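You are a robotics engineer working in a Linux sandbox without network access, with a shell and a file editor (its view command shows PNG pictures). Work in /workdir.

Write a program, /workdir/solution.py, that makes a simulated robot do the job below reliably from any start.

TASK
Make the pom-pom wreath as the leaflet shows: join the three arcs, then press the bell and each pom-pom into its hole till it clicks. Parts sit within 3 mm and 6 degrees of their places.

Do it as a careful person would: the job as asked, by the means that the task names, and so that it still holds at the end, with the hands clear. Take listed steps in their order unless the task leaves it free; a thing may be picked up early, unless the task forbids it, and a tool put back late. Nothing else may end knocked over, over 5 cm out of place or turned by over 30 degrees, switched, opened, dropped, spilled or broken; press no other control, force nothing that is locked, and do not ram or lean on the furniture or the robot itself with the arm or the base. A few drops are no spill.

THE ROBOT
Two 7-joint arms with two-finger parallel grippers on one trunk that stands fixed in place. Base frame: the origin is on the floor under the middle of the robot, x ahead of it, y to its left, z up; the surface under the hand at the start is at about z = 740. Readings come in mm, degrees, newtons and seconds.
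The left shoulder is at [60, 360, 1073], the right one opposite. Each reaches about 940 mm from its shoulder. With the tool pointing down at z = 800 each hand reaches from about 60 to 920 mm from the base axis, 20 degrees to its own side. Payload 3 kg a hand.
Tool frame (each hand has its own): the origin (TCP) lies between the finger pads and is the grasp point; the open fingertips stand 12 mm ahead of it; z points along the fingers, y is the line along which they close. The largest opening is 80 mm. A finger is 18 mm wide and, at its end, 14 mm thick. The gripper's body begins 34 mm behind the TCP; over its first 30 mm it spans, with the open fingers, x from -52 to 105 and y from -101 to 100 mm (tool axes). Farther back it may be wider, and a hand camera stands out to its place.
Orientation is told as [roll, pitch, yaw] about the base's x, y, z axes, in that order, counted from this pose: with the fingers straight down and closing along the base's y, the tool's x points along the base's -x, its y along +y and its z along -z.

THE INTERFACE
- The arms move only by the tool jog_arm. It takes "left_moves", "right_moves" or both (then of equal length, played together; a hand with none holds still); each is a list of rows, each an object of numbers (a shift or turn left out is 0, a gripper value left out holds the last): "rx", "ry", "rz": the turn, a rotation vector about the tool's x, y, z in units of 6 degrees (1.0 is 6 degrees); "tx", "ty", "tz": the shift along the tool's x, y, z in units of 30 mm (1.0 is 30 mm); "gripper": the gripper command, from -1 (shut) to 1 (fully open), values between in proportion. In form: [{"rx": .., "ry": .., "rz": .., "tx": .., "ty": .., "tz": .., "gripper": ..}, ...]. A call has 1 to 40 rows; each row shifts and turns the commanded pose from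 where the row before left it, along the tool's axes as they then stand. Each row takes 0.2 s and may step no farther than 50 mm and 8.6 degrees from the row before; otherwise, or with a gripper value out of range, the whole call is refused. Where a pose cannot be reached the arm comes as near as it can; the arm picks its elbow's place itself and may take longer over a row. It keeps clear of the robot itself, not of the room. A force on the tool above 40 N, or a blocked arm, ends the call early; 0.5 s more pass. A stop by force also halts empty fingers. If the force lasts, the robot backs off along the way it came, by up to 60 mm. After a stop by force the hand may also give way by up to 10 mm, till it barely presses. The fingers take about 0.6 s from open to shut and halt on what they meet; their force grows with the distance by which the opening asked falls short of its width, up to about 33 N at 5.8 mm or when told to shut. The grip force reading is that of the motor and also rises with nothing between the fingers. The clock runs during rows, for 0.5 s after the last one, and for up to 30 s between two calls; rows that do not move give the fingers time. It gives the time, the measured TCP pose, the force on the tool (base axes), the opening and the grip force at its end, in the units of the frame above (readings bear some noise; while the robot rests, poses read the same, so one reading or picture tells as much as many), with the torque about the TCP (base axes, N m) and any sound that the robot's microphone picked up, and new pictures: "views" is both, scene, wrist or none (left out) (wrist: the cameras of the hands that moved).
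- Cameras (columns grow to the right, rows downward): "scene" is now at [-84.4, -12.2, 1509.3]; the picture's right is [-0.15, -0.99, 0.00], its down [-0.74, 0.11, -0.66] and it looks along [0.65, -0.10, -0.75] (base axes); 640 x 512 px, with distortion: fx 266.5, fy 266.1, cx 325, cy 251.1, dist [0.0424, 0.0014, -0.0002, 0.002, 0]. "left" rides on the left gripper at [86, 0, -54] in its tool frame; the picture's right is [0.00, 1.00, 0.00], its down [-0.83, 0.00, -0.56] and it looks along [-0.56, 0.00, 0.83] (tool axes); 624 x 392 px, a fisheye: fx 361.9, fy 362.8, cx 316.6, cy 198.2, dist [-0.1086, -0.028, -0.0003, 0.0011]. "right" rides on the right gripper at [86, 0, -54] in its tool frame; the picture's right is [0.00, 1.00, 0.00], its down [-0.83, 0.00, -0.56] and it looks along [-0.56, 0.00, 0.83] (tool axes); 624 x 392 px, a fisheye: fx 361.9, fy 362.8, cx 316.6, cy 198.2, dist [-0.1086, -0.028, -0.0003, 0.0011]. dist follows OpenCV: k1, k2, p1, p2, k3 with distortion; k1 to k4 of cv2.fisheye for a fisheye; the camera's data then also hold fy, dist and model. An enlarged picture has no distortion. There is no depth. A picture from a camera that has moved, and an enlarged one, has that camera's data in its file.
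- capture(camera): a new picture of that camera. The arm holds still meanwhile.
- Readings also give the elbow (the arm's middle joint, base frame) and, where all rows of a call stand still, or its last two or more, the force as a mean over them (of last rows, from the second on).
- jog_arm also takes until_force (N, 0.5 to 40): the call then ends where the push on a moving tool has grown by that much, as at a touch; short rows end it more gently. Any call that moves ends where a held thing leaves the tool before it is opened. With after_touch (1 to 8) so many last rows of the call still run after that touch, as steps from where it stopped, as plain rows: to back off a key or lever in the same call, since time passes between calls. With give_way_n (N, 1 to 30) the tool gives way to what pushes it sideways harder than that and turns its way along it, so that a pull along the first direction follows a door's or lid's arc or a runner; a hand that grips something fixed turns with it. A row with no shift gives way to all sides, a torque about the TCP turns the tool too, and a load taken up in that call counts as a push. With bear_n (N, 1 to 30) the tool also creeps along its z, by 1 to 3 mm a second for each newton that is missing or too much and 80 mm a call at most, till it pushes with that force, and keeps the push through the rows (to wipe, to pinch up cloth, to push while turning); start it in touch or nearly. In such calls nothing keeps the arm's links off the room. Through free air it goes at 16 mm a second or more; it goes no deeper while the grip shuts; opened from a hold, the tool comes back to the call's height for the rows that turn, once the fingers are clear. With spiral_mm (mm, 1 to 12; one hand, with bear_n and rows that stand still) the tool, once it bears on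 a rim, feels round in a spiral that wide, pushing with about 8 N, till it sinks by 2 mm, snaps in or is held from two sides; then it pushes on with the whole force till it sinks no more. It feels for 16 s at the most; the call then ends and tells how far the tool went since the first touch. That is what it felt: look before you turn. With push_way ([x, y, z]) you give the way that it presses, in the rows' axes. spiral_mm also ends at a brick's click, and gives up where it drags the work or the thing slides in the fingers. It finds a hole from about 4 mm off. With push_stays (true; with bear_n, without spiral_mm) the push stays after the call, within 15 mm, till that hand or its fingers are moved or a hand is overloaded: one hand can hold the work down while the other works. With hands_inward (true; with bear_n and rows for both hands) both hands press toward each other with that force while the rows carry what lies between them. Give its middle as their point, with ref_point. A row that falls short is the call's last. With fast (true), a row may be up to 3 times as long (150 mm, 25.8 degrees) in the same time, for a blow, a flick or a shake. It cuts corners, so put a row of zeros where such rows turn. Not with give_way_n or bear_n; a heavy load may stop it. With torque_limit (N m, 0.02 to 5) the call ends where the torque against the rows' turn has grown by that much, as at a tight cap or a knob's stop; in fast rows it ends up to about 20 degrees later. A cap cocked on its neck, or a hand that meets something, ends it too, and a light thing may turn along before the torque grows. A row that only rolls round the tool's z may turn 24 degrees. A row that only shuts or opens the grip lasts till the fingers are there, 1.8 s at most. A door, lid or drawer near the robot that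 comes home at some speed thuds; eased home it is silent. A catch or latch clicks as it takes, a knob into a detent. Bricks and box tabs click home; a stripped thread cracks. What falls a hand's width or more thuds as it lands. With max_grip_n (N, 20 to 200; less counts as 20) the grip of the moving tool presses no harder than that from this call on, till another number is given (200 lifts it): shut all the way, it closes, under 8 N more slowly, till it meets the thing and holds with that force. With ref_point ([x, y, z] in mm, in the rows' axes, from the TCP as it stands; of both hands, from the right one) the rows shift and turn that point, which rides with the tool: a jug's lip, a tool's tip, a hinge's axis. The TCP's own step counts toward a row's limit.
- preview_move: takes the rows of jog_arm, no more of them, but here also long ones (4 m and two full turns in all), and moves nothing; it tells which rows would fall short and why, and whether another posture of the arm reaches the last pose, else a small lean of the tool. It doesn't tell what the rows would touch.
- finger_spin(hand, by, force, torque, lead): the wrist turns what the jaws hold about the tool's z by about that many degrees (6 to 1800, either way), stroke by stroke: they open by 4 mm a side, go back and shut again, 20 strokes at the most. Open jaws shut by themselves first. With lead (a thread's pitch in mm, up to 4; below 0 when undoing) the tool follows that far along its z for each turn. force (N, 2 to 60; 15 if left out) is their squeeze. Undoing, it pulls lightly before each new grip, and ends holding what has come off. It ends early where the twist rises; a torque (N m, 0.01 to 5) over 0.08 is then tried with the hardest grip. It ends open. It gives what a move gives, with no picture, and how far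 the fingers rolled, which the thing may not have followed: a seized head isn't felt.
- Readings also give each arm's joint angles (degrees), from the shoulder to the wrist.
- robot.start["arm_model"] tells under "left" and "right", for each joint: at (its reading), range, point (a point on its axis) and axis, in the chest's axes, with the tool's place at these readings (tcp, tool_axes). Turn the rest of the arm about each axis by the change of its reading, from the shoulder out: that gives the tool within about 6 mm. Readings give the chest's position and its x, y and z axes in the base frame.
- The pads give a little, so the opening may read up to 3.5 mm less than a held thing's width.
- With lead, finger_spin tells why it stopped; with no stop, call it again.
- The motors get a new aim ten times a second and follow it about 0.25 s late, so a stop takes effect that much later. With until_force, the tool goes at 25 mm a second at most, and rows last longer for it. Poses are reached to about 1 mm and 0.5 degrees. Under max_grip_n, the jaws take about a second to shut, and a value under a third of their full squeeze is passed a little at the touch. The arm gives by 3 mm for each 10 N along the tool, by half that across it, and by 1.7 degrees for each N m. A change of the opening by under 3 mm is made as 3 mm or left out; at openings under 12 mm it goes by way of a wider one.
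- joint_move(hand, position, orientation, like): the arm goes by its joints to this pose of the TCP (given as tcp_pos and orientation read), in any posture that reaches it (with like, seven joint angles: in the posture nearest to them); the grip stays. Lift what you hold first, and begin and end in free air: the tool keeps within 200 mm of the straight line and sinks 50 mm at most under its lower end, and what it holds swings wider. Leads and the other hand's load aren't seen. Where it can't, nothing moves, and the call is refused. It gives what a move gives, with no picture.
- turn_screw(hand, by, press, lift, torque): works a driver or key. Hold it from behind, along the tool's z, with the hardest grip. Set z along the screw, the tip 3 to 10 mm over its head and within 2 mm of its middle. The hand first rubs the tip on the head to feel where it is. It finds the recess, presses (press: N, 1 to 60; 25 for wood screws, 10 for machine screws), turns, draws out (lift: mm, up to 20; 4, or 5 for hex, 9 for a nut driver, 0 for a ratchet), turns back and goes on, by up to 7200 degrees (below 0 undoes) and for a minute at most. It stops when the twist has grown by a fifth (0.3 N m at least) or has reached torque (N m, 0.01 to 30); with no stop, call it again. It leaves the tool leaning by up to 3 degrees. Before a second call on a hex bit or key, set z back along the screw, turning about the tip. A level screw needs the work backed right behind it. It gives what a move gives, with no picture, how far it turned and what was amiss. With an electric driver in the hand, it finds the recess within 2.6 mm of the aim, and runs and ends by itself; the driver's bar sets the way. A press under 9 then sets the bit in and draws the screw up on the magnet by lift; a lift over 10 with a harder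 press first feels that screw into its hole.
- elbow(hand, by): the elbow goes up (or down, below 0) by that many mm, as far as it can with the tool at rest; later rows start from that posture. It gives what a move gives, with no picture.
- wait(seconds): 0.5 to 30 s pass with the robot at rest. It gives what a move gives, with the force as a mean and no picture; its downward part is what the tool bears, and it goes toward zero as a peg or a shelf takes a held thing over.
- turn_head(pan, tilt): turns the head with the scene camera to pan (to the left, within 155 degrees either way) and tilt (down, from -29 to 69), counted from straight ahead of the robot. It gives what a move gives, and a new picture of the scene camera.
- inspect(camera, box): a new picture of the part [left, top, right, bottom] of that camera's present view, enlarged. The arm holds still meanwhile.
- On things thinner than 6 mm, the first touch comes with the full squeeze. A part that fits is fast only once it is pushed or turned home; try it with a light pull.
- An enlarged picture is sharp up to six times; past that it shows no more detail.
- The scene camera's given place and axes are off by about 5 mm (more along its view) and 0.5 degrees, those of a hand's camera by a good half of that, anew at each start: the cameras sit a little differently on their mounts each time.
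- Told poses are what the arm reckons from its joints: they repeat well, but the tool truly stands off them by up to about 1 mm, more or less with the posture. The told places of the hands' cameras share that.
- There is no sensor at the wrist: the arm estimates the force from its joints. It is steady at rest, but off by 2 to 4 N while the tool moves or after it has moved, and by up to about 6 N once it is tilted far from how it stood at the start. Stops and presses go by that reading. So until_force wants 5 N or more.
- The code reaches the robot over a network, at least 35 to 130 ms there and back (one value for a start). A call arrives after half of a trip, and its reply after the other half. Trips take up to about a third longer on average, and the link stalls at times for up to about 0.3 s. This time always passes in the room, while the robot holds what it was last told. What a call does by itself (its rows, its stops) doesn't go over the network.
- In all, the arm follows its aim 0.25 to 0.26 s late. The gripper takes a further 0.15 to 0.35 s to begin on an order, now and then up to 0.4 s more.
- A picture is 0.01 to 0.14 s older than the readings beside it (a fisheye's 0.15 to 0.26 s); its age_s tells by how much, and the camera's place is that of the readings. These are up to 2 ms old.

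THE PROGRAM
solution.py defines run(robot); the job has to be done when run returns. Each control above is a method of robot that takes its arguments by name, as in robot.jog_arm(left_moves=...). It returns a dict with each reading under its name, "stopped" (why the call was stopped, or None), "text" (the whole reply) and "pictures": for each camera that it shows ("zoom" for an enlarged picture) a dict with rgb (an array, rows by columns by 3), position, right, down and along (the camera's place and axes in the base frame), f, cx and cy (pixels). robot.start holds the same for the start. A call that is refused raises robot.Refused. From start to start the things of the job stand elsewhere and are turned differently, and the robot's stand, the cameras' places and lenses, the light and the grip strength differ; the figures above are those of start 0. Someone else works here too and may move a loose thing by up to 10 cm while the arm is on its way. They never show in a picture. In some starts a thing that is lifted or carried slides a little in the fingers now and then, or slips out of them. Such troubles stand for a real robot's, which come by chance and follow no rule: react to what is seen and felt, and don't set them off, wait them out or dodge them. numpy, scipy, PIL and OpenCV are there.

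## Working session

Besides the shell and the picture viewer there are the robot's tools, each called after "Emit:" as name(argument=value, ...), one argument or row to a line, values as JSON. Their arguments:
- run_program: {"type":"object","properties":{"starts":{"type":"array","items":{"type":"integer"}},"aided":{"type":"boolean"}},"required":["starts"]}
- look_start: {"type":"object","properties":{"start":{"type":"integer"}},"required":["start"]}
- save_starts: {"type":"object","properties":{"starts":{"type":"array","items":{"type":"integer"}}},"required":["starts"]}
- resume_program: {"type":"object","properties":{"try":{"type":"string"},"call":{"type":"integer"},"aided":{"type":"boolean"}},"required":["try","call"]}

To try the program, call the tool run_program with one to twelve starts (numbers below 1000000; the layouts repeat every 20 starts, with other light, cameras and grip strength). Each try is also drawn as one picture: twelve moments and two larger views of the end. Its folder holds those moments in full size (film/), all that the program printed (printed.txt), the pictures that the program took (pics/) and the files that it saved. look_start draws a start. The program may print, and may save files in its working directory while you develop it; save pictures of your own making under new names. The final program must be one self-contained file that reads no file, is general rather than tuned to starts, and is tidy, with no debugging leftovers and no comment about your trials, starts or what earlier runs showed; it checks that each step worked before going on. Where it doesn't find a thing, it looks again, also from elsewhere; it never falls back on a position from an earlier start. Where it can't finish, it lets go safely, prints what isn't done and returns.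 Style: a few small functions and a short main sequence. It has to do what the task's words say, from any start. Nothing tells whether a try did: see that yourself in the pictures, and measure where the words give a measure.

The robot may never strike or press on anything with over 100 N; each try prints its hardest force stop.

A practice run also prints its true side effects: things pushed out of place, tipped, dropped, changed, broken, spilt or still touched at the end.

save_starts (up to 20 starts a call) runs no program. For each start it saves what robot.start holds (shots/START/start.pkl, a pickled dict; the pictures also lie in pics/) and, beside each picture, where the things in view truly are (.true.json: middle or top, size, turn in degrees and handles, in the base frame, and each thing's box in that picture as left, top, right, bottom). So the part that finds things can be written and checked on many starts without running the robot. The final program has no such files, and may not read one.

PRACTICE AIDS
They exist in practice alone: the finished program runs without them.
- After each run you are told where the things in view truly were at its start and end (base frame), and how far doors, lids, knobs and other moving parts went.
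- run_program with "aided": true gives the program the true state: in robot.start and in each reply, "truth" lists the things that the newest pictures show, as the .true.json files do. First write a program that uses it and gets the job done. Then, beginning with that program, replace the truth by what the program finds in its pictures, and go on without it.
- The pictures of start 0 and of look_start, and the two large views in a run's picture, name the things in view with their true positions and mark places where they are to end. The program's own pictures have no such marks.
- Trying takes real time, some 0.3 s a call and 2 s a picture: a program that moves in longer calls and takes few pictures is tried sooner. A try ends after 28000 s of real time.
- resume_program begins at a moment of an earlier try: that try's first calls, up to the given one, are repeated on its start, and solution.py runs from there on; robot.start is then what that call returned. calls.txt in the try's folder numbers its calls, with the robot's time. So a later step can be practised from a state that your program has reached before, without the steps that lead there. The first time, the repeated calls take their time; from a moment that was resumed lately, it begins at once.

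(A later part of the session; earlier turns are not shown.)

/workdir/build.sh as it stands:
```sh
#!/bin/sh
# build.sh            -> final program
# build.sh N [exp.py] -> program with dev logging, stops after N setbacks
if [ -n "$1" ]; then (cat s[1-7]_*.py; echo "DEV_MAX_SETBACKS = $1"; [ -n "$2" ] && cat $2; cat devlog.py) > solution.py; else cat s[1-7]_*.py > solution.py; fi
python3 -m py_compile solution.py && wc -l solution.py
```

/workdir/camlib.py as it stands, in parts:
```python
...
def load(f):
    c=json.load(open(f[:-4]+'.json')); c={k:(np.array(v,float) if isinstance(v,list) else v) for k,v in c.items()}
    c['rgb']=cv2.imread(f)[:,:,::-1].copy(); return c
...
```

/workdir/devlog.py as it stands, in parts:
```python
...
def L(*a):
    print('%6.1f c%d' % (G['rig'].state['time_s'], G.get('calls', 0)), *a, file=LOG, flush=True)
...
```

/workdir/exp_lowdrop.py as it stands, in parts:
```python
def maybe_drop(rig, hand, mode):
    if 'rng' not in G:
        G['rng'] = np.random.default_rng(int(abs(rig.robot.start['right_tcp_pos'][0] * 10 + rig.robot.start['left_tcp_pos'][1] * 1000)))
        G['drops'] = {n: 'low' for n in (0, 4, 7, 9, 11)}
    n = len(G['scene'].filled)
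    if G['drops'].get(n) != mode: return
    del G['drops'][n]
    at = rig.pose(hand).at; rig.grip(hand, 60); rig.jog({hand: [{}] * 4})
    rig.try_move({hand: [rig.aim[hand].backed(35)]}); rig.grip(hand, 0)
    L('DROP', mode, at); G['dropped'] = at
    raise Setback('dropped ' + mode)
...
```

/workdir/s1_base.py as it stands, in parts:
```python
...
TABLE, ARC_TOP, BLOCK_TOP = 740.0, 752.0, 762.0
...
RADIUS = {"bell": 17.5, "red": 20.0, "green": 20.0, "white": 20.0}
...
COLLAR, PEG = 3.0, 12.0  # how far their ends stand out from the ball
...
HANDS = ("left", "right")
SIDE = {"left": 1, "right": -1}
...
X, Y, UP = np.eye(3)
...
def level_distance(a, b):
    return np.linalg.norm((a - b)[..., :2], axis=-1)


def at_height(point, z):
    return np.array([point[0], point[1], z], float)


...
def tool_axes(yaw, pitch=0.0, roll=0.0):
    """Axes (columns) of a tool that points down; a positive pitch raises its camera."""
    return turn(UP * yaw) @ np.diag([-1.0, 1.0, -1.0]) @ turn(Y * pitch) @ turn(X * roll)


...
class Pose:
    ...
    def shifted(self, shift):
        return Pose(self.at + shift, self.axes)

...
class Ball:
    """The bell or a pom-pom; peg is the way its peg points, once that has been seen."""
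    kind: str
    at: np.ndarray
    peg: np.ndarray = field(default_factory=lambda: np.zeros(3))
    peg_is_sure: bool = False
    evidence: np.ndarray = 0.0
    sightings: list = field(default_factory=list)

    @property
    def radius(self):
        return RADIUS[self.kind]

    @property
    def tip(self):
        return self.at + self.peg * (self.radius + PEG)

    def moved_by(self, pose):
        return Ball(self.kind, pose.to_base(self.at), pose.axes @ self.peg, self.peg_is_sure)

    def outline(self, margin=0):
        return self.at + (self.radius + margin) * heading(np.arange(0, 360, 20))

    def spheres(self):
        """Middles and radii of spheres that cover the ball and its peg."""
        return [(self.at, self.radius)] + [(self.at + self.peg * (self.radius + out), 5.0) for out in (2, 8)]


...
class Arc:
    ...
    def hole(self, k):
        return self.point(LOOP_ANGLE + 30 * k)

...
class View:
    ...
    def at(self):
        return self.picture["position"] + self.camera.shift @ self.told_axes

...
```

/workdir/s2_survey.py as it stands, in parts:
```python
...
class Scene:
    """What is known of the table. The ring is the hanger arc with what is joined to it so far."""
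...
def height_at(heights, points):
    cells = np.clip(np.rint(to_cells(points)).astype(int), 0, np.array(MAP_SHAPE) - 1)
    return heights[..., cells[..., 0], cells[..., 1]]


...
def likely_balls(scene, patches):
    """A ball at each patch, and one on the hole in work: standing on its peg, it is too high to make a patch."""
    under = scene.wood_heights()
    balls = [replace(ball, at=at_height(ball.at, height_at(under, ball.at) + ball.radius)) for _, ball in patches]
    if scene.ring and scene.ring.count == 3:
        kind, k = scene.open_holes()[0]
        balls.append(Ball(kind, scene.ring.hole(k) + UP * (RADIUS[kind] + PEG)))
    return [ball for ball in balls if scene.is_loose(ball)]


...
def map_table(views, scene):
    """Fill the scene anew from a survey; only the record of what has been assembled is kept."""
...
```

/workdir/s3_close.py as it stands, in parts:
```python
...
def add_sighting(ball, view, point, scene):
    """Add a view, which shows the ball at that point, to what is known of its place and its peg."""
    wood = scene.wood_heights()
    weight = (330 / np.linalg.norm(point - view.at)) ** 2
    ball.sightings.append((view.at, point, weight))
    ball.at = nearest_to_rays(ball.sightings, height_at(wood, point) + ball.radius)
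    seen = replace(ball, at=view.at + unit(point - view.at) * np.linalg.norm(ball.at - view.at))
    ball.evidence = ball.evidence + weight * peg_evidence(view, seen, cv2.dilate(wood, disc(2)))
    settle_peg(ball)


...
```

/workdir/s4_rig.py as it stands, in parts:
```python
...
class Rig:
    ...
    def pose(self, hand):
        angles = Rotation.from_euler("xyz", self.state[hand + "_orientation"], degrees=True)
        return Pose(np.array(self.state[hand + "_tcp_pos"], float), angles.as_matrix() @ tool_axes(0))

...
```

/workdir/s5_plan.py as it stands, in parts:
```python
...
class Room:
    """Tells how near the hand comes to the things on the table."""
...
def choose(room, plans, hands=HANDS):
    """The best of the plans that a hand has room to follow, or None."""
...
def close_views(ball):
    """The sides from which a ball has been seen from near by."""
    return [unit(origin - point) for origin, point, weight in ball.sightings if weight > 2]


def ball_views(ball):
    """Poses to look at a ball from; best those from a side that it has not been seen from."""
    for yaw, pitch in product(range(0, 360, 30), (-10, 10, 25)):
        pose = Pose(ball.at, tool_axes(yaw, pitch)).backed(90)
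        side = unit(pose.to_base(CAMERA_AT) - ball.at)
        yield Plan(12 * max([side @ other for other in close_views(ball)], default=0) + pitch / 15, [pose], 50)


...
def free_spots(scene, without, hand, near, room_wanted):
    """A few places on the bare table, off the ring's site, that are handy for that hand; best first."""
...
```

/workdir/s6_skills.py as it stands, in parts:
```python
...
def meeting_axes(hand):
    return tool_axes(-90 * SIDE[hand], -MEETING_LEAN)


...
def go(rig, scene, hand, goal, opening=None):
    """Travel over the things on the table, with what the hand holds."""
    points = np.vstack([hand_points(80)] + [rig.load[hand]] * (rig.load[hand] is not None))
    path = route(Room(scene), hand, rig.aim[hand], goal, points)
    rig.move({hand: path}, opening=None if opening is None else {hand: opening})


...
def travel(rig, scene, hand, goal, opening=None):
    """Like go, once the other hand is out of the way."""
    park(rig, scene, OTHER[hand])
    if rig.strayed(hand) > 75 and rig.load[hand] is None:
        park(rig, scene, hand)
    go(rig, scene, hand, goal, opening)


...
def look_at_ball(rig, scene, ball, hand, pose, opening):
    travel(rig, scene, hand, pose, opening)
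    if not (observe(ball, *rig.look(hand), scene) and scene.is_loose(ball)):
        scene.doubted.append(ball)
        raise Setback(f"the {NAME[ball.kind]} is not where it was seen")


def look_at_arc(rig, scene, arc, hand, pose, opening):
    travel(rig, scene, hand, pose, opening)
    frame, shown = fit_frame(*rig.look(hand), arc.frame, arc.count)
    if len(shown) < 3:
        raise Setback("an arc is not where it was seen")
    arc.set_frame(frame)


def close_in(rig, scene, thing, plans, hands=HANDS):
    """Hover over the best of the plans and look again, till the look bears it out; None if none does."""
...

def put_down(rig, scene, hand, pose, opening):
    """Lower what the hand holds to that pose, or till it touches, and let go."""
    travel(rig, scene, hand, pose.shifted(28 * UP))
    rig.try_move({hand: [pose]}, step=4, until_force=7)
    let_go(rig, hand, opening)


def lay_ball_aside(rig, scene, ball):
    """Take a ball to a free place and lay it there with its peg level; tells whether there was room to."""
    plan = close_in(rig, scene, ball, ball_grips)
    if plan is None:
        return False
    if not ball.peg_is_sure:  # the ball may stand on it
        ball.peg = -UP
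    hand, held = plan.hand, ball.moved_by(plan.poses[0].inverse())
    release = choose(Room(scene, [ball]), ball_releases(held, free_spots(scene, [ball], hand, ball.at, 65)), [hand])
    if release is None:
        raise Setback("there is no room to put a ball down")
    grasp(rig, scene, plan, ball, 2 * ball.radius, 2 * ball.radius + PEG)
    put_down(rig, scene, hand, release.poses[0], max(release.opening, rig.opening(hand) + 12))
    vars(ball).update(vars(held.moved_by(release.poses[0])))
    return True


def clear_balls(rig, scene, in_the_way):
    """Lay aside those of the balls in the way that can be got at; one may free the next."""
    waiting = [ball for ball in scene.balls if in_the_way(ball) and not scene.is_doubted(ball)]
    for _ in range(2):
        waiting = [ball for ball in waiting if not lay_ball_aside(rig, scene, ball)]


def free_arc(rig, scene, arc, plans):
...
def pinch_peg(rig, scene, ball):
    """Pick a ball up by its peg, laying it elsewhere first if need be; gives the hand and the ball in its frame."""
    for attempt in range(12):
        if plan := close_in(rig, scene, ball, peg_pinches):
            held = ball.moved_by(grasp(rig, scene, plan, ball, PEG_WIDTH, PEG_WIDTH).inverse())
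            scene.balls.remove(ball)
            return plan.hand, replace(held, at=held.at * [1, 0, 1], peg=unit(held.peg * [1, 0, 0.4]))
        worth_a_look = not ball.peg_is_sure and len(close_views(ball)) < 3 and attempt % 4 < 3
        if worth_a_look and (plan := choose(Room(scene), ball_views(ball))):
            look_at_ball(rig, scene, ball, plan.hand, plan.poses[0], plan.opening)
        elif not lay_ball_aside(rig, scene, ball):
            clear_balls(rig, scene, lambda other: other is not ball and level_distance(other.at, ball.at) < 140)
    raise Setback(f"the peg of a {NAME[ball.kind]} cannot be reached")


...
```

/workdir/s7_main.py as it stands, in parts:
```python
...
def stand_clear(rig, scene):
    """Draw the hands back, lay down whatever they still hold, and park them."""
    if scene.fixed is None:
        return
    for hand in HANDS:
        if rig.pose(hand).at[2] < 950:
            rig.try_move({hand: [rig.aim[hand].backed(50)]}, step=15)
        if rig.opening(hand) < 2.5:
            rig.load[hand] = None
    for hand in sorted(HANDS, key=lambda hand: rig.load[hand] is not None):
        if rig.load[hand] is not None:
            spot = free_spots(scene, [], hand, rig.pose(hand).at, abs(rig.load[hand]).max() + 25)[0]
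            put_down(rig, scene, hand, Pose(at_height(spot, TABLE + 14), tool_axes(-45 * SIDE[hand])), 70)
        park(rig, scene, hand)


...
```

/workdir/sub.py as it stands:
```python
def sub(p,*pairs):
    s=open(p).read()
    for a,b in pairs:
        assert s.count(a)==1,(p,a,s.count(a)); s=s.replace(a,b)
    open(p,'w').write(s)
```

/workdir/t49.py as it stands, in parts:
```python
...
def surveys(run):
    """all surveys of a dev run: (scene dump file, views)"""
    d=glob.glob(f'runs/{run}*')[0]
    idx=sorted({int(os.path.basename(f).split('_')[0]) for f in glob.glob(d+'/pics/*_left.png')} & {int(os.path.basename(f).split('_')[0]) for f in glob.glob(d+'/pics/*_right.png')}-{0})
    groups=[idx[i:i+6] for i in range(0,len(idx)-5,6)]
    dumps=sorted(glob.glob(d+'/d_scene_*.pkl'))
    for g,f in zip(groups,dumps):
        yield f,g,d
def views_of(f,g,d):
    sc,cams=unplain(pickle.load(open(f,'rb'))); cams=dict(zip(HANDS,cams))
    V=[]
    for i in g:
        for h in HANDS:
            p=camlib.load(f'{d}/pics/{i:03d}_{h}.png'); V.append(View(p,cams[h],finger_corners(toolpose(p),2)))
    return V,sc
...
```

```bash
cd /workdir; grep -n "did not get hold" runs/049_start68/log.txt; n=$(grep -n "did not get hold" runs/049_start68/log.txt | cut -d: -f1); sed -n "$((n-26)),$((n+16))p" runs/049_start68/log.txt | cut -c1-260
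```

```text
324:1488.1 c707 SETBACK the other hand did not get hold of the white pom-pom ['fit_ball', 'hand_over']
1341.7 c635      truth [460.0, -286.0, 760.0] el 0 err [ 2.1 -1.2  0.4]
1347.9 c639   grasped right [ 438.7 -273.6  761.5] [ -0.1  -0.4 -28.3] err [ 0.8  0.5 -0.5] w 4.8 cost -10
1356.0 c642   taker sees [-0.1 -0.1  0.9]
1370.6 c650   TRUE white left tilt 1 yaw -169.0 toolx 12 c [1.8 0.5 0.8] off [0.5 1.9 0.5]
1370.6 c650   tip left [ 5.5  1.9 32.6] off [0.5 1.9 0.5]
1370.6 c650   lean [10.1  1.7] at [0.4 0.9 0.6]
1373.0 c652   RESIDUAL [2]
1373.0 c652   fit find_hole 3 [ 3 11] moved [-2.1 -0.7  0.1] [-0.   0.  -0.2]
1380.9 c658 DROP low [400.3 164.7 786.9]
1380.9 c658 SETBACK dropped low ['fit_ball', 'find_hole']
1380.9 c658 stand_clear
1413.1 c673   unmatched truth [] loose 3 of 3 new [('white', array([596.6, 185.7, 760.4]), True), ('white', array([391.2, 159.7, 779.1]), False)]
1413.1 c673 survey [([416.0, 78.0], 267, 3, True)] w596,185 w312,-97 w391,159?
1413.1 c673 fit_ball white 7
1413.1 c673  aside white [391.2 159.7 779.1] el -47 False
1428.4 c675   observe white True [393.5 159.9 783.9] moved [2.3 0.2 4.8] peg 57 el -45 turned 56 False -7
1428.4 c675      truth [395.0, 162.0, 777.0] el -72 err [0.8 1.4 2.7]
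1435.5 c679   grasped right [393.2 160.1 785.2] [ 0.   0.  29.7] err [-0.3  0.2  0.3] w 38.5 cost -10
1442.2 c683  aside white [596.6 185.7 760.4] el -28 True
1452.1 c687   observe white True [596.3 185.1 761.1] moved [-0.2 -0.6  0.7] peg 3 el -30 turned 2 True 541
1452.1 c687      truth [604.0, 188.0, 757.0] el -27 err [-2.5 -2.7  1.1]
1459.2 c691   grasped left [596.  185.2 762.1] [  0.1  -0.2 179.9] err [-0.3  0.1 -0. ] w 38.3 cost -9
1471.0 c697   observe white True [574.2 225.  760. ] moved [ 0.2  1.  -0.5] peg 91 el 3 turned 4 True 691
1471.0 c697      truth [574.0, 233.0, 760.0] el 0 err [ 0.2 -2.   0.3]
1477.1 c701   grasped left [574.1 257.4 761.9] [ -0.2  -0.2 -89.4] err [ 0.3 -1.1 -0.1] w 5.3 cost -11
1482.9 c704   taker sees [ -0.6  -1.1 -10.7]
1488.1 c707 SETBACK the other hand did not get hold of the white pom-pom ['fit_ball', 'hand_over']
1488.1 c707 stand_clear
1496.7 c711    jog stand_clear left [563.8 250.9 787.6]  F [1.2, 2.1, -1.1] w 4.8 ['stopped in row 13 (left hand): the force on the tool passed its limit at 40 N (the readings are from after the stop); the commanded pose is now the me']
1496.7 c711 SETBACK the arm was stopped: stopped in row 13 (left hand): the force on the tool passed its limit at 40 N (the readings are from after the stop); the commanded pose is now the measured one ['stand_clear']
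1496.7 c711 stand_clear
1499.9 c713    jog stand_clear left [563.1 249.7 787. ]  F [-1.8, 2.6, 3.5] w 4.8 ['stopped in row 4 (left hand): the force on the tool passed its limit at 40 N (the readings are from after the stop); the commanded pose is now the mea']
1499.9 c713 SETBACK the arm was stopped: stopped in row 4 (left hand): the force on the tool passed its limit at 40 N (the readings are from after the stop); the commanded pose is now the measured one ['stand_clear']
1499.9 c713 stand_clear
1503.1 c715    jog stand_clear left [563.7 250.5 787.1]  F [0.2, 1.4, 2.1] w 4.8 ['stopped in row 4 (left hand): the force on the tool passed its limit at 40 N (the readings are from after the stop); the commanded pose is now the mea']
1503.1 c715 SETBACK the arm was stopped: stopped in row 4 (left hand): the force on the tool passed its limit at 40 N (the readings are from after the stop); the commanded pose is now the measured one ['stand_clear']
1503.1 c715 stand_clear
1506.2 c717    jog stand_clear left [563.6 250.6 786.5]  F [-0.2, 2.1, 0.0] w 4.8 ['stopped in row 4 (left hand): the force on the tool passed its limit at 40 N (the readings are from after the stop); the commanded pose is now the mea']
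1506.2 c717 SETBACK the arm was stopped: stopped in row 4 (left hand): the force on the tool passed its limit at 40 N (the readings are from after the stop); the commanded pose is now the measured one ['stand_clear']
1506.2 c717 stand_clear
1509.7 c719    jog stand_clear left [562.9 250.9 786.6]  F [0.6, 1.9, 0.0] w 4.8 ['stopped in row 4 (left hand): the force on the tool passed its limit at 40 N (the readings are from after the stop); the commanded pose is now the mea']
1509.7 c719 SETBACK the arm was stopped: stopped in row 4 (left hand): the force on the tool passed its limit at 40 N (the readings are from after the stop); the commanded pose is now the measured one ['stand_clear']
1509.7 c719 stand_clear
```

View /workdir/runs/049_start68/film.png

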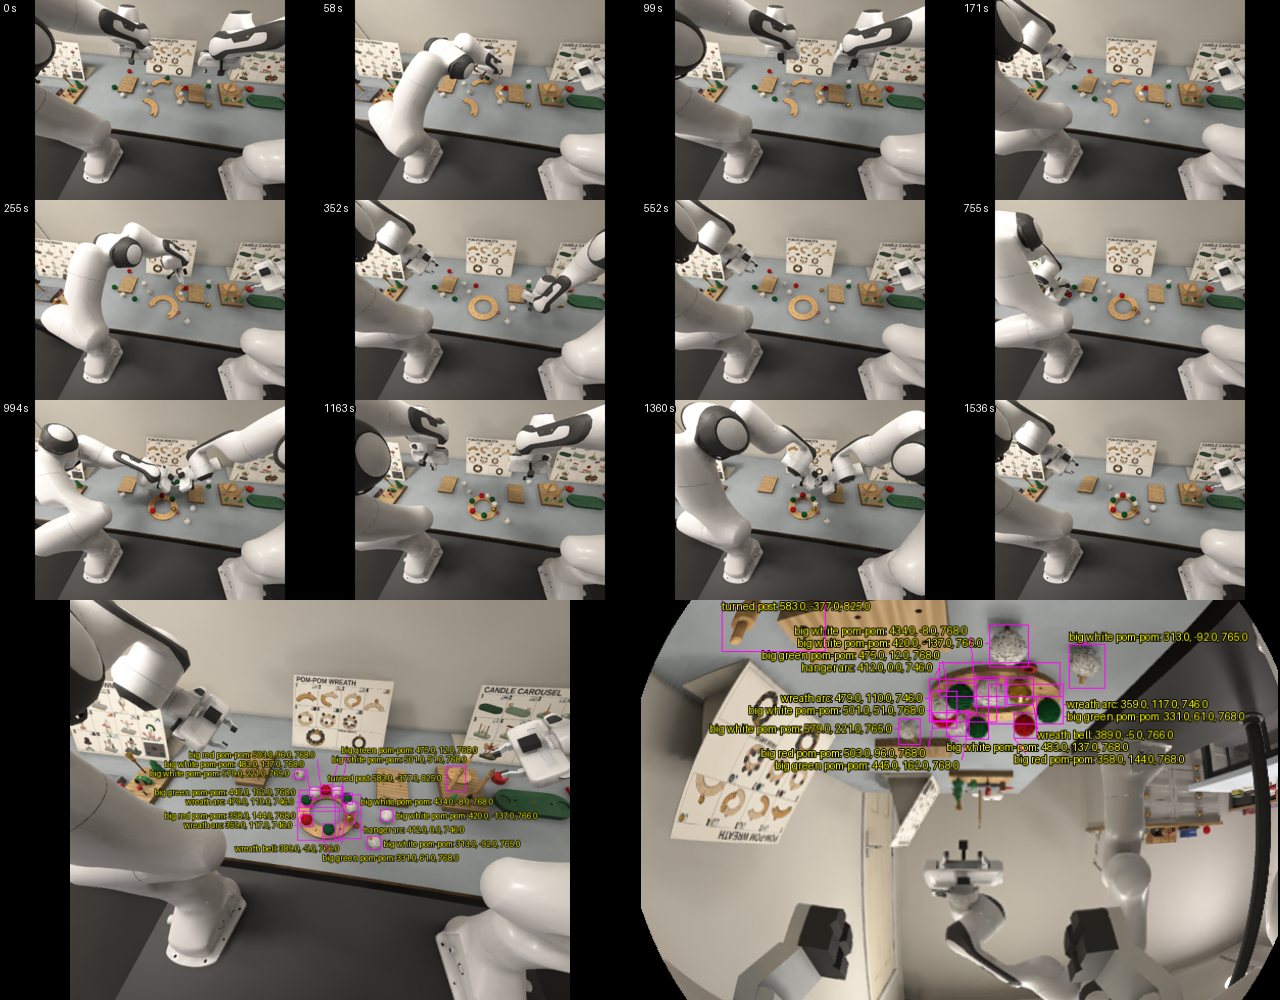

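```bash
cd /workdir && for s in 62 66; do echo "=== $s"; grep -n -B7 -E "SETBACK (the fingers|there is no room|the hole)" runs/049_start$s/log.txt | grep -v -E "RESIDUAL|lean|tip |TRUE|taker" | cut -d- -f2- | cut -c1-220; done
```

```text
=== 62
1283.2 c650   observe white True [583.6 -83.8 758.9] moved [ 0.5 -0.  -1.1] peg -164 el 53 turned 0 True 639
1283.2 c650      truth [578.0, -86.0, 765.0] el 55 err [ 2.1  1.2 -1.4]
1290.0 c654   grasped left [584.2 -84.  760.1] [  -0.2  -12.  -160. ] err [ 0.4 -0.3  0.3] w 38.4 cost -8
1307.4 c660   observe white True [556.7 171.5 760. ] moved [ 2.7  3.5 -0.5] peg -1 el 8 turned 7 True 656
1307.4 c660      truth [562.0, 171.0, 760.0] el 0 err [0.7 0.4 0.8]
1313.6 c664   grasped left [590.6 171.6 762.2] [  0.1   0.1 179.2] err [0.4 0.5 0.2] w 4.5 cost -10
307:1329.8 c672 SETBACK there is no room over the hole ['fit_ball']
-
1615.0 c816 stand_clear
1644.7 c831   unmatched truth [] loose 1 of 1 new [('white', array([499.6, -23.3, 772. ]), False)]
1644.7 c831 survey [([414.0, 2.0], 31, 3, True)] w499,-23?
1644.7 c831 fit_ball white 11
1644.7 c831  aside white [499.6 -23.3 772. ] el -33 False
1656.9 c833   observe white True [497.8  -8.8 772. ] moved [-1.7 14.4  0. ] peg 65 el -22 turned 96 False 0
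1656.9 c833      truth [494.0, -20.0, 778.0] el -90 err [ 6.2 16.2 -8.2]
379:1662.5 c837 SETBACK the fingers shut to 36 mm, not to 40 ['fit_ball', 'lay_ball_aside', 'grasp']
1662.5 c837 stand_clear
1695.3 c853   unmatched truth [] loose 1 of 1 new []
1695.3 c853 survey [([414.0, 2.0], 31, 3, True)] w499,-16?
1695.3 c853 fit_ball white 11
1695.3 c853  aside white [499.1 -16.3 772. ] el -39 False
1707.2 c855   observe white True [496.7  -9.5 772. ] moved [-2.4  6.7 -0. ] peg 72 el -24 turned 32 False 0
1707.2 c855      truth [495.0, -20.0, 778.0] el -90 err [ 3.4 15.7 -8.4]
387:1713.1 c859 SETBACK the fingers shut to 36 mm, not to 40 ['fit_ball', 'lay_ball_aside', 'grasp']
1713.1 c859 stand_clear
1746.9 c875   unmatched truth [] loose 1 of 1 new []
1746.9 c875 survey [([414.0, 2.0], 31, 3, True)] w500,-15?
1746.9 c875 fit_ball white 11
1746.9 c875  aside white [500.2 -15.3 772. ] el -32 False
1759.0 c877   observe white True [494.1 -30.5 772. ] moved [ -6.1 -15.3   0. ] peg -94 el -20 turned 109 False 0
1759.0 c877      truth [494.0, -20.0, 778.0] el -90 err [ -0.2 -16.1  -8.1]
395:1765.7 c881 SETBACK the fingers shut to 0 mm, not to 40 ['fit_ball', 'lay_ball_aside', 'grasp']
=== 66
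 648.1 c334   grasped right [ 469.5 -518.7  761.8] [ 0.1  0.3 88. ] err [ 0.4 -0.3 -0. ] w 4.8 cost -10
 671.5 c347   fit find_hole 3 [3 8 9] moved [ 1.4 -0.2  0.1] [-0.  -0.   0.9]
167: 671.5 c347 SETBACK the hole is not where it should be ['fit_ball', 'find_hole']
-
 752.5 c383   grasped right [ 520.2 -185.2  762.2] [  0.1   0.  -33.3] err [0.1 0.1 0.2] w 4.4 cost -10
 776.1 c396   fit find_hole 3 [3 8 9] moved [ 0.7 -1.1  0.1] [-0. -0. -0.]
186: 776.1 c396 SETBACK the hole is not where it should be ['fit_ball', 'find_hole']
-
 781.2 c399    jog stand_clear left [445.2 164.6 773.7]  F [-0.1, 0.6, 0.6] w 38.1 ['touch']
 815.0 c416   unmatched truth [] loose 8 of 8 new [('green', array([330.1, -62.5, 772. ]), False)]
 815.0 c416 survey [([412.0, -40.0], 29, 3, True)] g487,133 w448,272 w474,-360 w662,-483 w739,-462 w746,122 w766,235 g330,-62?
 815.0 c416 fit_ball green 6
 815.0 c416  aside green [330.1 -62.5 772. ] el -45 False
 831.9 c418   observe green True [329.5 -74.4 772. ] moved [ -0.6 -11.8   0. ] peg -94 el -20 turned 110 False 0
 831.9 c418      truth [330.0, -65.0, 778.0] el -90 err [ -0.8 -15.   -8.1]
195: 837.7 c422 SETBACK the fingers shut to 36 mm, not to 40 ['fit_ball', 'lay_ball_aside', 'grasp']
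-
 921.9 c454   grasped left [523.7 347.1 777.4] [-0.1 28.9 -7.7] err [-0.5  0.1 -0.5] w 4.4 cost -11
 944.8 c467   fit find_hole 3 [1 7] moved [-1.3  0.5  0. ] [-0.  -0.   0.6]
214: 944.8 c467 SETBACK the hole is not where it should be ['fit_ball', 'find_hole']
-
 950.5 c470    jog stand_clear right [ 528.4 -211.7  773.2]  F [-1.1, -0.1, -1.9] w 38.9 ['touch']
 983.8 c486   unmatched truth [] loose 8 of 8 new [('green', array([ 559.2, -170.1,  760.4]), True), ('green', array([330.6, -64.3, 772. ]), False)]
 983.8 c486 survey [([412.0, -40.0], 29, 3, True)] g559,-170 w448,272 w474,-360 w739,-462 w745,121 w766,235 w663,-483 g330,-64?
 983.8 c486 fit_ball green 6
 983.8 c486  aside green [330.6 -64.3 772. ] el -46 False
1000.6 c488   observe green True [330.8 -74.4 772. ] moved [  0.2 -10.   -0. ] peg -94 el -20 turned 98 False 0
1000.6 c488      truth [332.0, -66.0, 778.0] el -90 err [ -1.6 -14.   -8.1]
223:1006.6 c492 SETBACK the fingers shut to 36 mm, not to 40 ['fit_ball', 'lay_ball_aside', 'grasp']
-
1348.2 c662 stand_clear
1384.0 c678   unmatched truth [] loose 5 of 5 new [('white', array([388. ,  42.1, 772. ]), False)]
1384.0 c678 survey [([414.0, -40.0], 30, 3, True)] w662,-483 w739,-461 w745,121 w765,235 w388,42?
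1384.0 c678 fit_ball white 3
1384.0 c678  aside white [388.   42.1 772. ] el -43 False
1399.5 c680   observe white True [395.6  49.5 772. ] moved [ 7.6  7.4 -0. ] peg 32 el -21 turned 71 False 0
1399.5 c680      truth [387.0, 45.0, 778.0] el -90 err [13.3  7.4 -8.2]
311:1405.8 c684 SETBACK the fingers shut to 36 mm, not to 40 ['fit_ball', 'lay_ball_aside', 'grasp']
```

```bash
cd /workdir && sed -n 150,166p runs/049_start66/log.txt | cut -c1-250; sed -n 168,172p runs/049_start66/log.txt | cut -c1-250;  sed -n 196,201p runs/049_start66/log.txt | cut -c1-250; echo; sed -n 280,314p runs/049_start62/log.txt | cut -c1-250
```

```text
 586.9 c306   RESIDUAL [2]
 586.9 c306   fit find_hole 3 [1 4 5 7] moved [-1.4  0.   0.3] [ 0.1 -0.1 -0.2]
 594.1 c312 DROP low [330.  -65.4 787.5]
 594.1 c312 SETBACK dropped low ['fit_ball', 'find_hole']
 594.1 c312 stand_clear
 627.7 c328   unmatched truth [('green', [330.0, -65.0, 778.0], 0)] loose 7 of 8 new []
 627.7 c328 survey [([412.0, -40.0], 29, 3, True)] w447,273 w475,-360 w662,-482 w738,-460 w745,121 w765,235 g470,-484
 627.7 c328 fit_ball green 6
 642.0 c330   observe green True [ 470.2 -484.9  759.8] moved [-0.5 -0.5 -0.6] peg -92 el 0 turned 5 True 697
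 642.0 c330      truth [471.0, -492.0, 760.0] el 0 err [-1.   1.1 -0.2]
 648.1 c334   grasped right [ 469.5 -518.7  761.8] [ 0.1  0.3 88. ] err [ 0.4 -0.3 -0. ] w 4.8 cost -10
 655.2 c337   taker sees [ 0.9  0.  -0.2]
 669.1 c345   TRUE green left tilt 0 yaw -102.0 toolx 92 c [ 0.1 -0.2  0.7] off [-0.2  0.9 -0.1]
 669.1 c345   tip left [ 4.8  0.9 32. ] off [-0.2  0.9 -0.1]
 669.1 c345   lean [9. 0.] at [-0.3  0.9  0.5]
 671.5 c347   RESIDUAL [0]
 671.5 c347   fit find_hole 3 [3 8 9] moved [ 1.4 -0.2  0.1] [-0.  -0.   0.9]
 671.5 c347 stand_clear
 676.7 c350    jog stand_clear left [446.3 163.4 773.2]  F [-1.4, 0.5, 2.7] w 37.7 ['touch']
 708.8 c367   unmatched truth [('green', [330.0, -65.0, 778.0], 0)] loose 7 of 8 new [('green', array([485.8, 127.1, 760.5]), True)]
 708.8 c367 survey [([412.0, -40.0], 30, 3, True)] g485,127 w448,272 w475,-360 w663,-482 w738,-461 w745,121 w765,236
 708.8 c367 fit_ball green 6
 837.7 c422 stand_clear
 873.4 c437   unmatched truth [('green', [332.0, -66.0, 778.0], 0)] loose 7 of 8 new []
 873.4 c437 survey [([412.0, -40.0], 29, 3, True)] g487,133 w447,272 w476,-360 w663,-483 w739,-462 w745,122 w766,235
 873.4 c437 fit_ball green 6
 873.4 c437  aside green [487.1 133.5 760.4] el 53 True
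 890.9 c438   unwind right [-119.9, 52.3, 100.3] [-24.0, -7.6, -0.2] 

1177.5 c598      truth [668.0, -185.0, 761.0] el 8 err [0.9 1.4 0.6]
1184.3 c602   grasped right [ 670.1 -178.4  761.2] [-0.1 -0.2 79.8] err [ 0.  -0.5 -0. ] w 37.9 cost -10
1193.4 c608   observe white True [ 658.1 -138.7  760. ] moved [ 0.1  3.3 -0.5] peg -91 el 5 turned 7 True 743
1193.4 c608      truth [658.0, -147.0, 760.0] el 0 err [-0.   2.4  0.5]
1199.5 c612   grasped right [ 658.5 -172.5  762.1] [-0.3  0.  89. ] err [ 1.  -0.3  0.1] w 4.6 cost -11
1205.2 c615   taker sees [ 1.7  0.  -0.6]
1219.2 c623   TRUE white left tilt 2 yaw -59.0 toolx 136 c [1.3 0.2 1.5] off [0.6 1.4 0.6]
1219.2 c623   tip left [ 5.6  1.4 32.7] off [0.6 1.4 0.6]
1219.2 c623   lean [10.  1.] at [0.6 0.9 0.6]
1221.5 c625   RESIDUAL [2]
1221.5 c625   fit find_hole 3 [ 3 11] moved [ 2.5 -0.6  0.2] [ 0.  -0.  -0.3]
1229.1 c631 DROP low [354.1 -62.3 787.5]
1229.1 c631 SETBACK dropped low ['fit_ball', 'find_hole']
1229.1 c631 stand_clear
1264.7 c647   unmatched truth [('white', [349.0, -56.0, 777.0], 15)] loose 3 of 3 new [('white', array([583.1, -83.7, 760. ]), True), ('white', array([339.6, -44.9, 772.7]), False)]
1264.7 c647 survey [([414.0, 4.0], 31, 3, True)] w583,-83 w727,-284 w339,-44?
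1264.7 c647 fit_ball white 7
1264.7 c647  aside white [339.6 -44.9 772.7] el -39 False
1264.7 c647  aside white [339.6 -44.9 772.7] el -39 False
1264.7 c647  aside white [583.1 -83.7 760. ] el 53 True
1283.2 c650   observe white True [583.6 -83.8 758.9] moved [ 0.5 -0.  -1.1] peg -164 el 53 turned 0 True 639
1283.2 c650      truth [578.0, -86.0, 765.0] el 55 err [ 2.1  1.2 -1.4]
1290.0 c654   grasped left [584.2 -84.  760.1] [  -0.2  -12.  -160. ] err [ 0.4 -0.3  0.3] w 38.4 cost -8
1307.4 c660   observe white True [556.7 171.5 760. ] moved [ 2.7  3.5 -0.5] peg -1 el 8 turned 7 True 656
1307.4 c660      truth [562.0, 171.0, 760.0] el 0 err [0.7 0.4 0.8]
1313.6 c664   grasped left [590.6 171.6 762.2] [  0.1   0.1 179.2] err [0.4 0.5 0.2] w 4.5 cost -10
1321.2 c667   taker sees [0.9 0.2 2. ]
1329.8 c672 SETBACK there is no room over the hole ['fit_ball']
1329.8 c672 stand_clear
1338.0 c676    jog stand_clear right [ 549.6 -152.   771.6]  F [2.5, 1.1, 1.1] w 38.2 ['touch']
1374.3 c692   unmatched truth [] loose 3 of 3 new [('white', array([ 591.5, -120.5,  760.2]), True)]
1374.3 c692 survey [([414.0, 4.0], 30, 3, True)] w591,-120 w728,-284 w347,-50?
1374.3 c692 fit_ball white 7
1374.3 c692  aside white [347.5 -50.9 777.9] el -47 False
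1389.0 c694   observe white True [354.  -62.5 772. ] moved [  6.6 -11.7  -5.9] peg -66 el -24 turned 109 False 0
```

```bash
cd /workdir && python3 - <<'E'
from sub import sub
sub('s1_base.py',
('''    sightings: list = field(default_factory=list)

    @property
    def radius''','''    sightings: list = field(default_factory=list)
    propped: float = 0.0  # how far it is thought to be held off the ground by its peg

    @property
    def radius'''))
sub('s2_survey.py',
('''        balls.append(Ball(kind, scene.ring.hole(k) + UP * (RADIUS[kind] + PEG)))''',
 '''        balls.append(Ball(kind, scene.ring.hole(k) + UP * (RADIUS[kind] + PEG), propped=PEG))'''))
sub('s3_close.py',
('height_at(wood, point) + ball.radius)','height_at(wood, point) + ball.radius + ball.propped)'))
sub('s6_skills.py',
('''def look_at_arc(rig''','''def look_round(rig, scene, ball):
    """Look at a ball from another side if its peg is in doubt; tells whether it did."""
    plan = not ball.peg_is_sure and len(close_views(ball)) < 3 and choose(Room(scene), ball_views(ball))
    if plan:
        look_at_ball(rig, scene, ball, plan.hand, plan.poses[0], plan.opening)
    return bool(plan)


def look_at_arc(rig'''),
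('''def put_down(rig, scene, hand, pose, opening):
    """Lower what the hand holds to that pose, or till it touches, and let go."""
    travel(rig, scene, hand, pose.shifted(28 * UP))
''','''def put_down(rig, scene, hand, pose, opening, height=28):
    """Lower what the hand holds from that height to the pose, or till it touches, and let go."""
    travel(rig, scene, hand, pose.shifted(height * UP))
'''),
('''    plan = close_in(rig, scene, ball, ball_grips)
''','''    for _ in range(2):
        look_round(rig, scene, ball)
    plan = close_in(rig, scene, ball, ball_grips)
'''),
('''        worth_a_look = not ball.peg_is_sure and len(close_views(ball)) < 3 and attempt % 4 < 3
        if worth_a_look and (plan := choose(Room(scene), ball_views(ball))):
            look_at_ball(rig, scene, ball, plan.hand, plan.poses[0], plan.opening)
        elif not lay_ball_aside(rig, scene, ball):
''','''        if not (attempt % 4 < 3 and look_round(rig, scene, ball) or lay_ball_aside(rig, scene, ball)):
'''))
sub('s7_main.py',
('''            spot = free_spots(scene, [], hand, rig.pose(hand).at, abs(rig.load[hand]).max() + 25)[0]
            put_down(rig, scene, hand, Pose(at_height(spot, TABLE + 14), tool_axes(-45 * SIDE[hand])), 70)
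''','''            reach = abs(rig.load[hand]).max() + 25  # the thing may have swung down in the fingers
            spot = free_spots(scene, [], hand, rig.pose(hand).at, reach)[0]
            put_down(rig, scene, hand, Pose(at_height(spot, TABLE + 14), tool_axes(-45 * SIDE[hand])), 70, reach)
'''))
E
cat > t52.py <<'E'
from t49 import *
from multiprocessing import Pool
def job(a):
    run,i,s=a
    V,sc=views_of(*s)
    if not sc.ring or sc.ring.count<3: return None
    for k,v in vars(Scene()).items(): vars(sc).setdefault(k,v)
    map_table(V,sc)
    return run,i,len(sc.filled),len(sc.balls),[(b.kind,b.at.round(),len(b.sightings),b.propped,b.peg_is_sure) for b in sc.balls if level_distance(b.at,sc.ring.centre)<125]
if __name__=='__main__':
    J=[]
    for d in ['runs/049_start66','runs/049_start62']:
        run=os.path.basename(d)
        J+=[(run,i,s) for i,s in enumerate(surveys(run))]
    with Pool(2) as p:
        for r in p.imap(job,J):
            if r: print(*r,flush=True)
E
timeout 560 python3 t52.py; grep -h -E "DROP" runs/049_start66/log.txt runs/049_start62/log.txt
```

```text
049_start66 1 0 12 []
049_start66 2 4 8 [('green', array([330., -65., 785.]), 4, 12.0, False)]
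049_start66 3 4 8 [('green', array([330., -64., 784.]), 4, 12.0, False)]
049_start66 4 4 8 [('green', array([331., -65., 785.]), 4, 12.0, False)]
049_start66 5 4 8 [('green', array([331., -65., 785.]), 4, 12.0, False)]
049_start66 6 4 8 [('green', array([332., -65., 785.]), 4, 12.0, False)]
049_start66 7 4 8 [('green', array([332., -65., 784.]), 4, 12.0, False)]
049_start66 8 5 7 []
049_start66 9 7 5 [('white', array([386.,  45., 785.]), 4, 12.0, False)]
049_start66 10 7 5 []
049_start66 11 9 3 [('white', array([400., -46., 760.]), 4, 0.0, True)]
049_start66 12 11 1 [('white', array([498., -55., 783.]), 4, 12.0, False)]
049_start62 1 0 12 [('bell', array([492.,  25., 781.]), 4, 12.0, False)]
049_start62 2 3 9 []
049_start62 3 4 8 [('green', array([329.,  32., 772.]), 4, 0.0, True)]
049_start62 4 7 5 [('white', array([398.,  88., 785.]), 4, 12.0, False)]
049_start62 5 9 3 [('white', array([350., -53., 784.]), 4, 12.0, False)]
049_start62 6 9 3 [('white', array([350., -53., 785.]), 4, 12.0, False)]
049_start62 7 11 1 [('white', array([495., -19., 786.]), 4, 12.0, False)]
049_start62 8 11 1 [('white', array([496., -20., 786.]), 4, 12.0, False)]
049_start62 9 11 1 [('white', array([494., -20., 786.]), 4, 12.0, False)]
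049_start62 10 11 1 []
 286.5 c144 DROP low [494.5 -21.2 785.6]
 594.1 c312 DROP low [330.  -65.4 787.5]
1348.2 c662 DROP low [388.1  44.  786.9]
1612.8 c789 DROP low [ 352.5 -103.6  787.2]
1849.6 c913 DROP low [499.4 -66.5 788.8]
 265.8 c136 DROP low [492.8  25.1 785.3]
 712.9 c361 DROP low [330.5 -24.  786.6]
 987.8 c505 DROP low [387.6  85.5 788.3]
1229.1 c631 DROP low [354.1 -62.3 787.5]
1615.0 c816 DROP low [495.3 -19.3 786.8]
```

```bash
cd /workdir && python3 - <<'E'
from sub import sub
sub('s7_main.py',
('''        if rig.load[hand] is not None:
            reach = abs(rig.load[hand]).max() + 25  # the thing may have swung down in the fingers
            spot = free_spots(scene, [], hand, rig.pose(hand).at, reach)[0]
            put_down(rig, scene, hand, Pose(at_height(spot, TABLE + 14), tool_axes(-45 * SIDE[hand])), 70, reach)
''','''        if rig.load[hand] is not None:  # it may have swung down in the fingers, so feel for the table from high up
            spot = free_spots(scene, [], hand, rig.pose(hand).at, abs(rig.load[hand]).max() + 25)[0]
            put_down(rig, scene, hand, Pose(at_height(spot, TABLE + 14), tool_axes(-45 * SIDE[hand])), 70, height=60)
'''))
s=open('exp_lowdrop.py').read().replace("for n in (0, 4, 7, 9, 11)","for n in (4, 9, 11)")
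s+='''
_sh0 = sight_held_ball
def sight_held_ball(view, ball):
    p = _sh0(view, ball); n = len(G['scene'].filled); done = G.setdefault('spoilt', set())
    if n in (1, 6, 8) and n not in done:
        done.add(n); hand = [h for h in HANDS if G['rig'].cameras[h] is view.camera][0]
        off = {1: 17, 6: -17, 8: 11}[n]; L('SPOIL', off)
        return p + off * meeting_axes(hand)[:, 0]
    return p
'''
open('exp_lowdrop.py','w').write(s)
E
./build.sh 22 exp_lowdrop.py
```

```text
1921 solution.py
```

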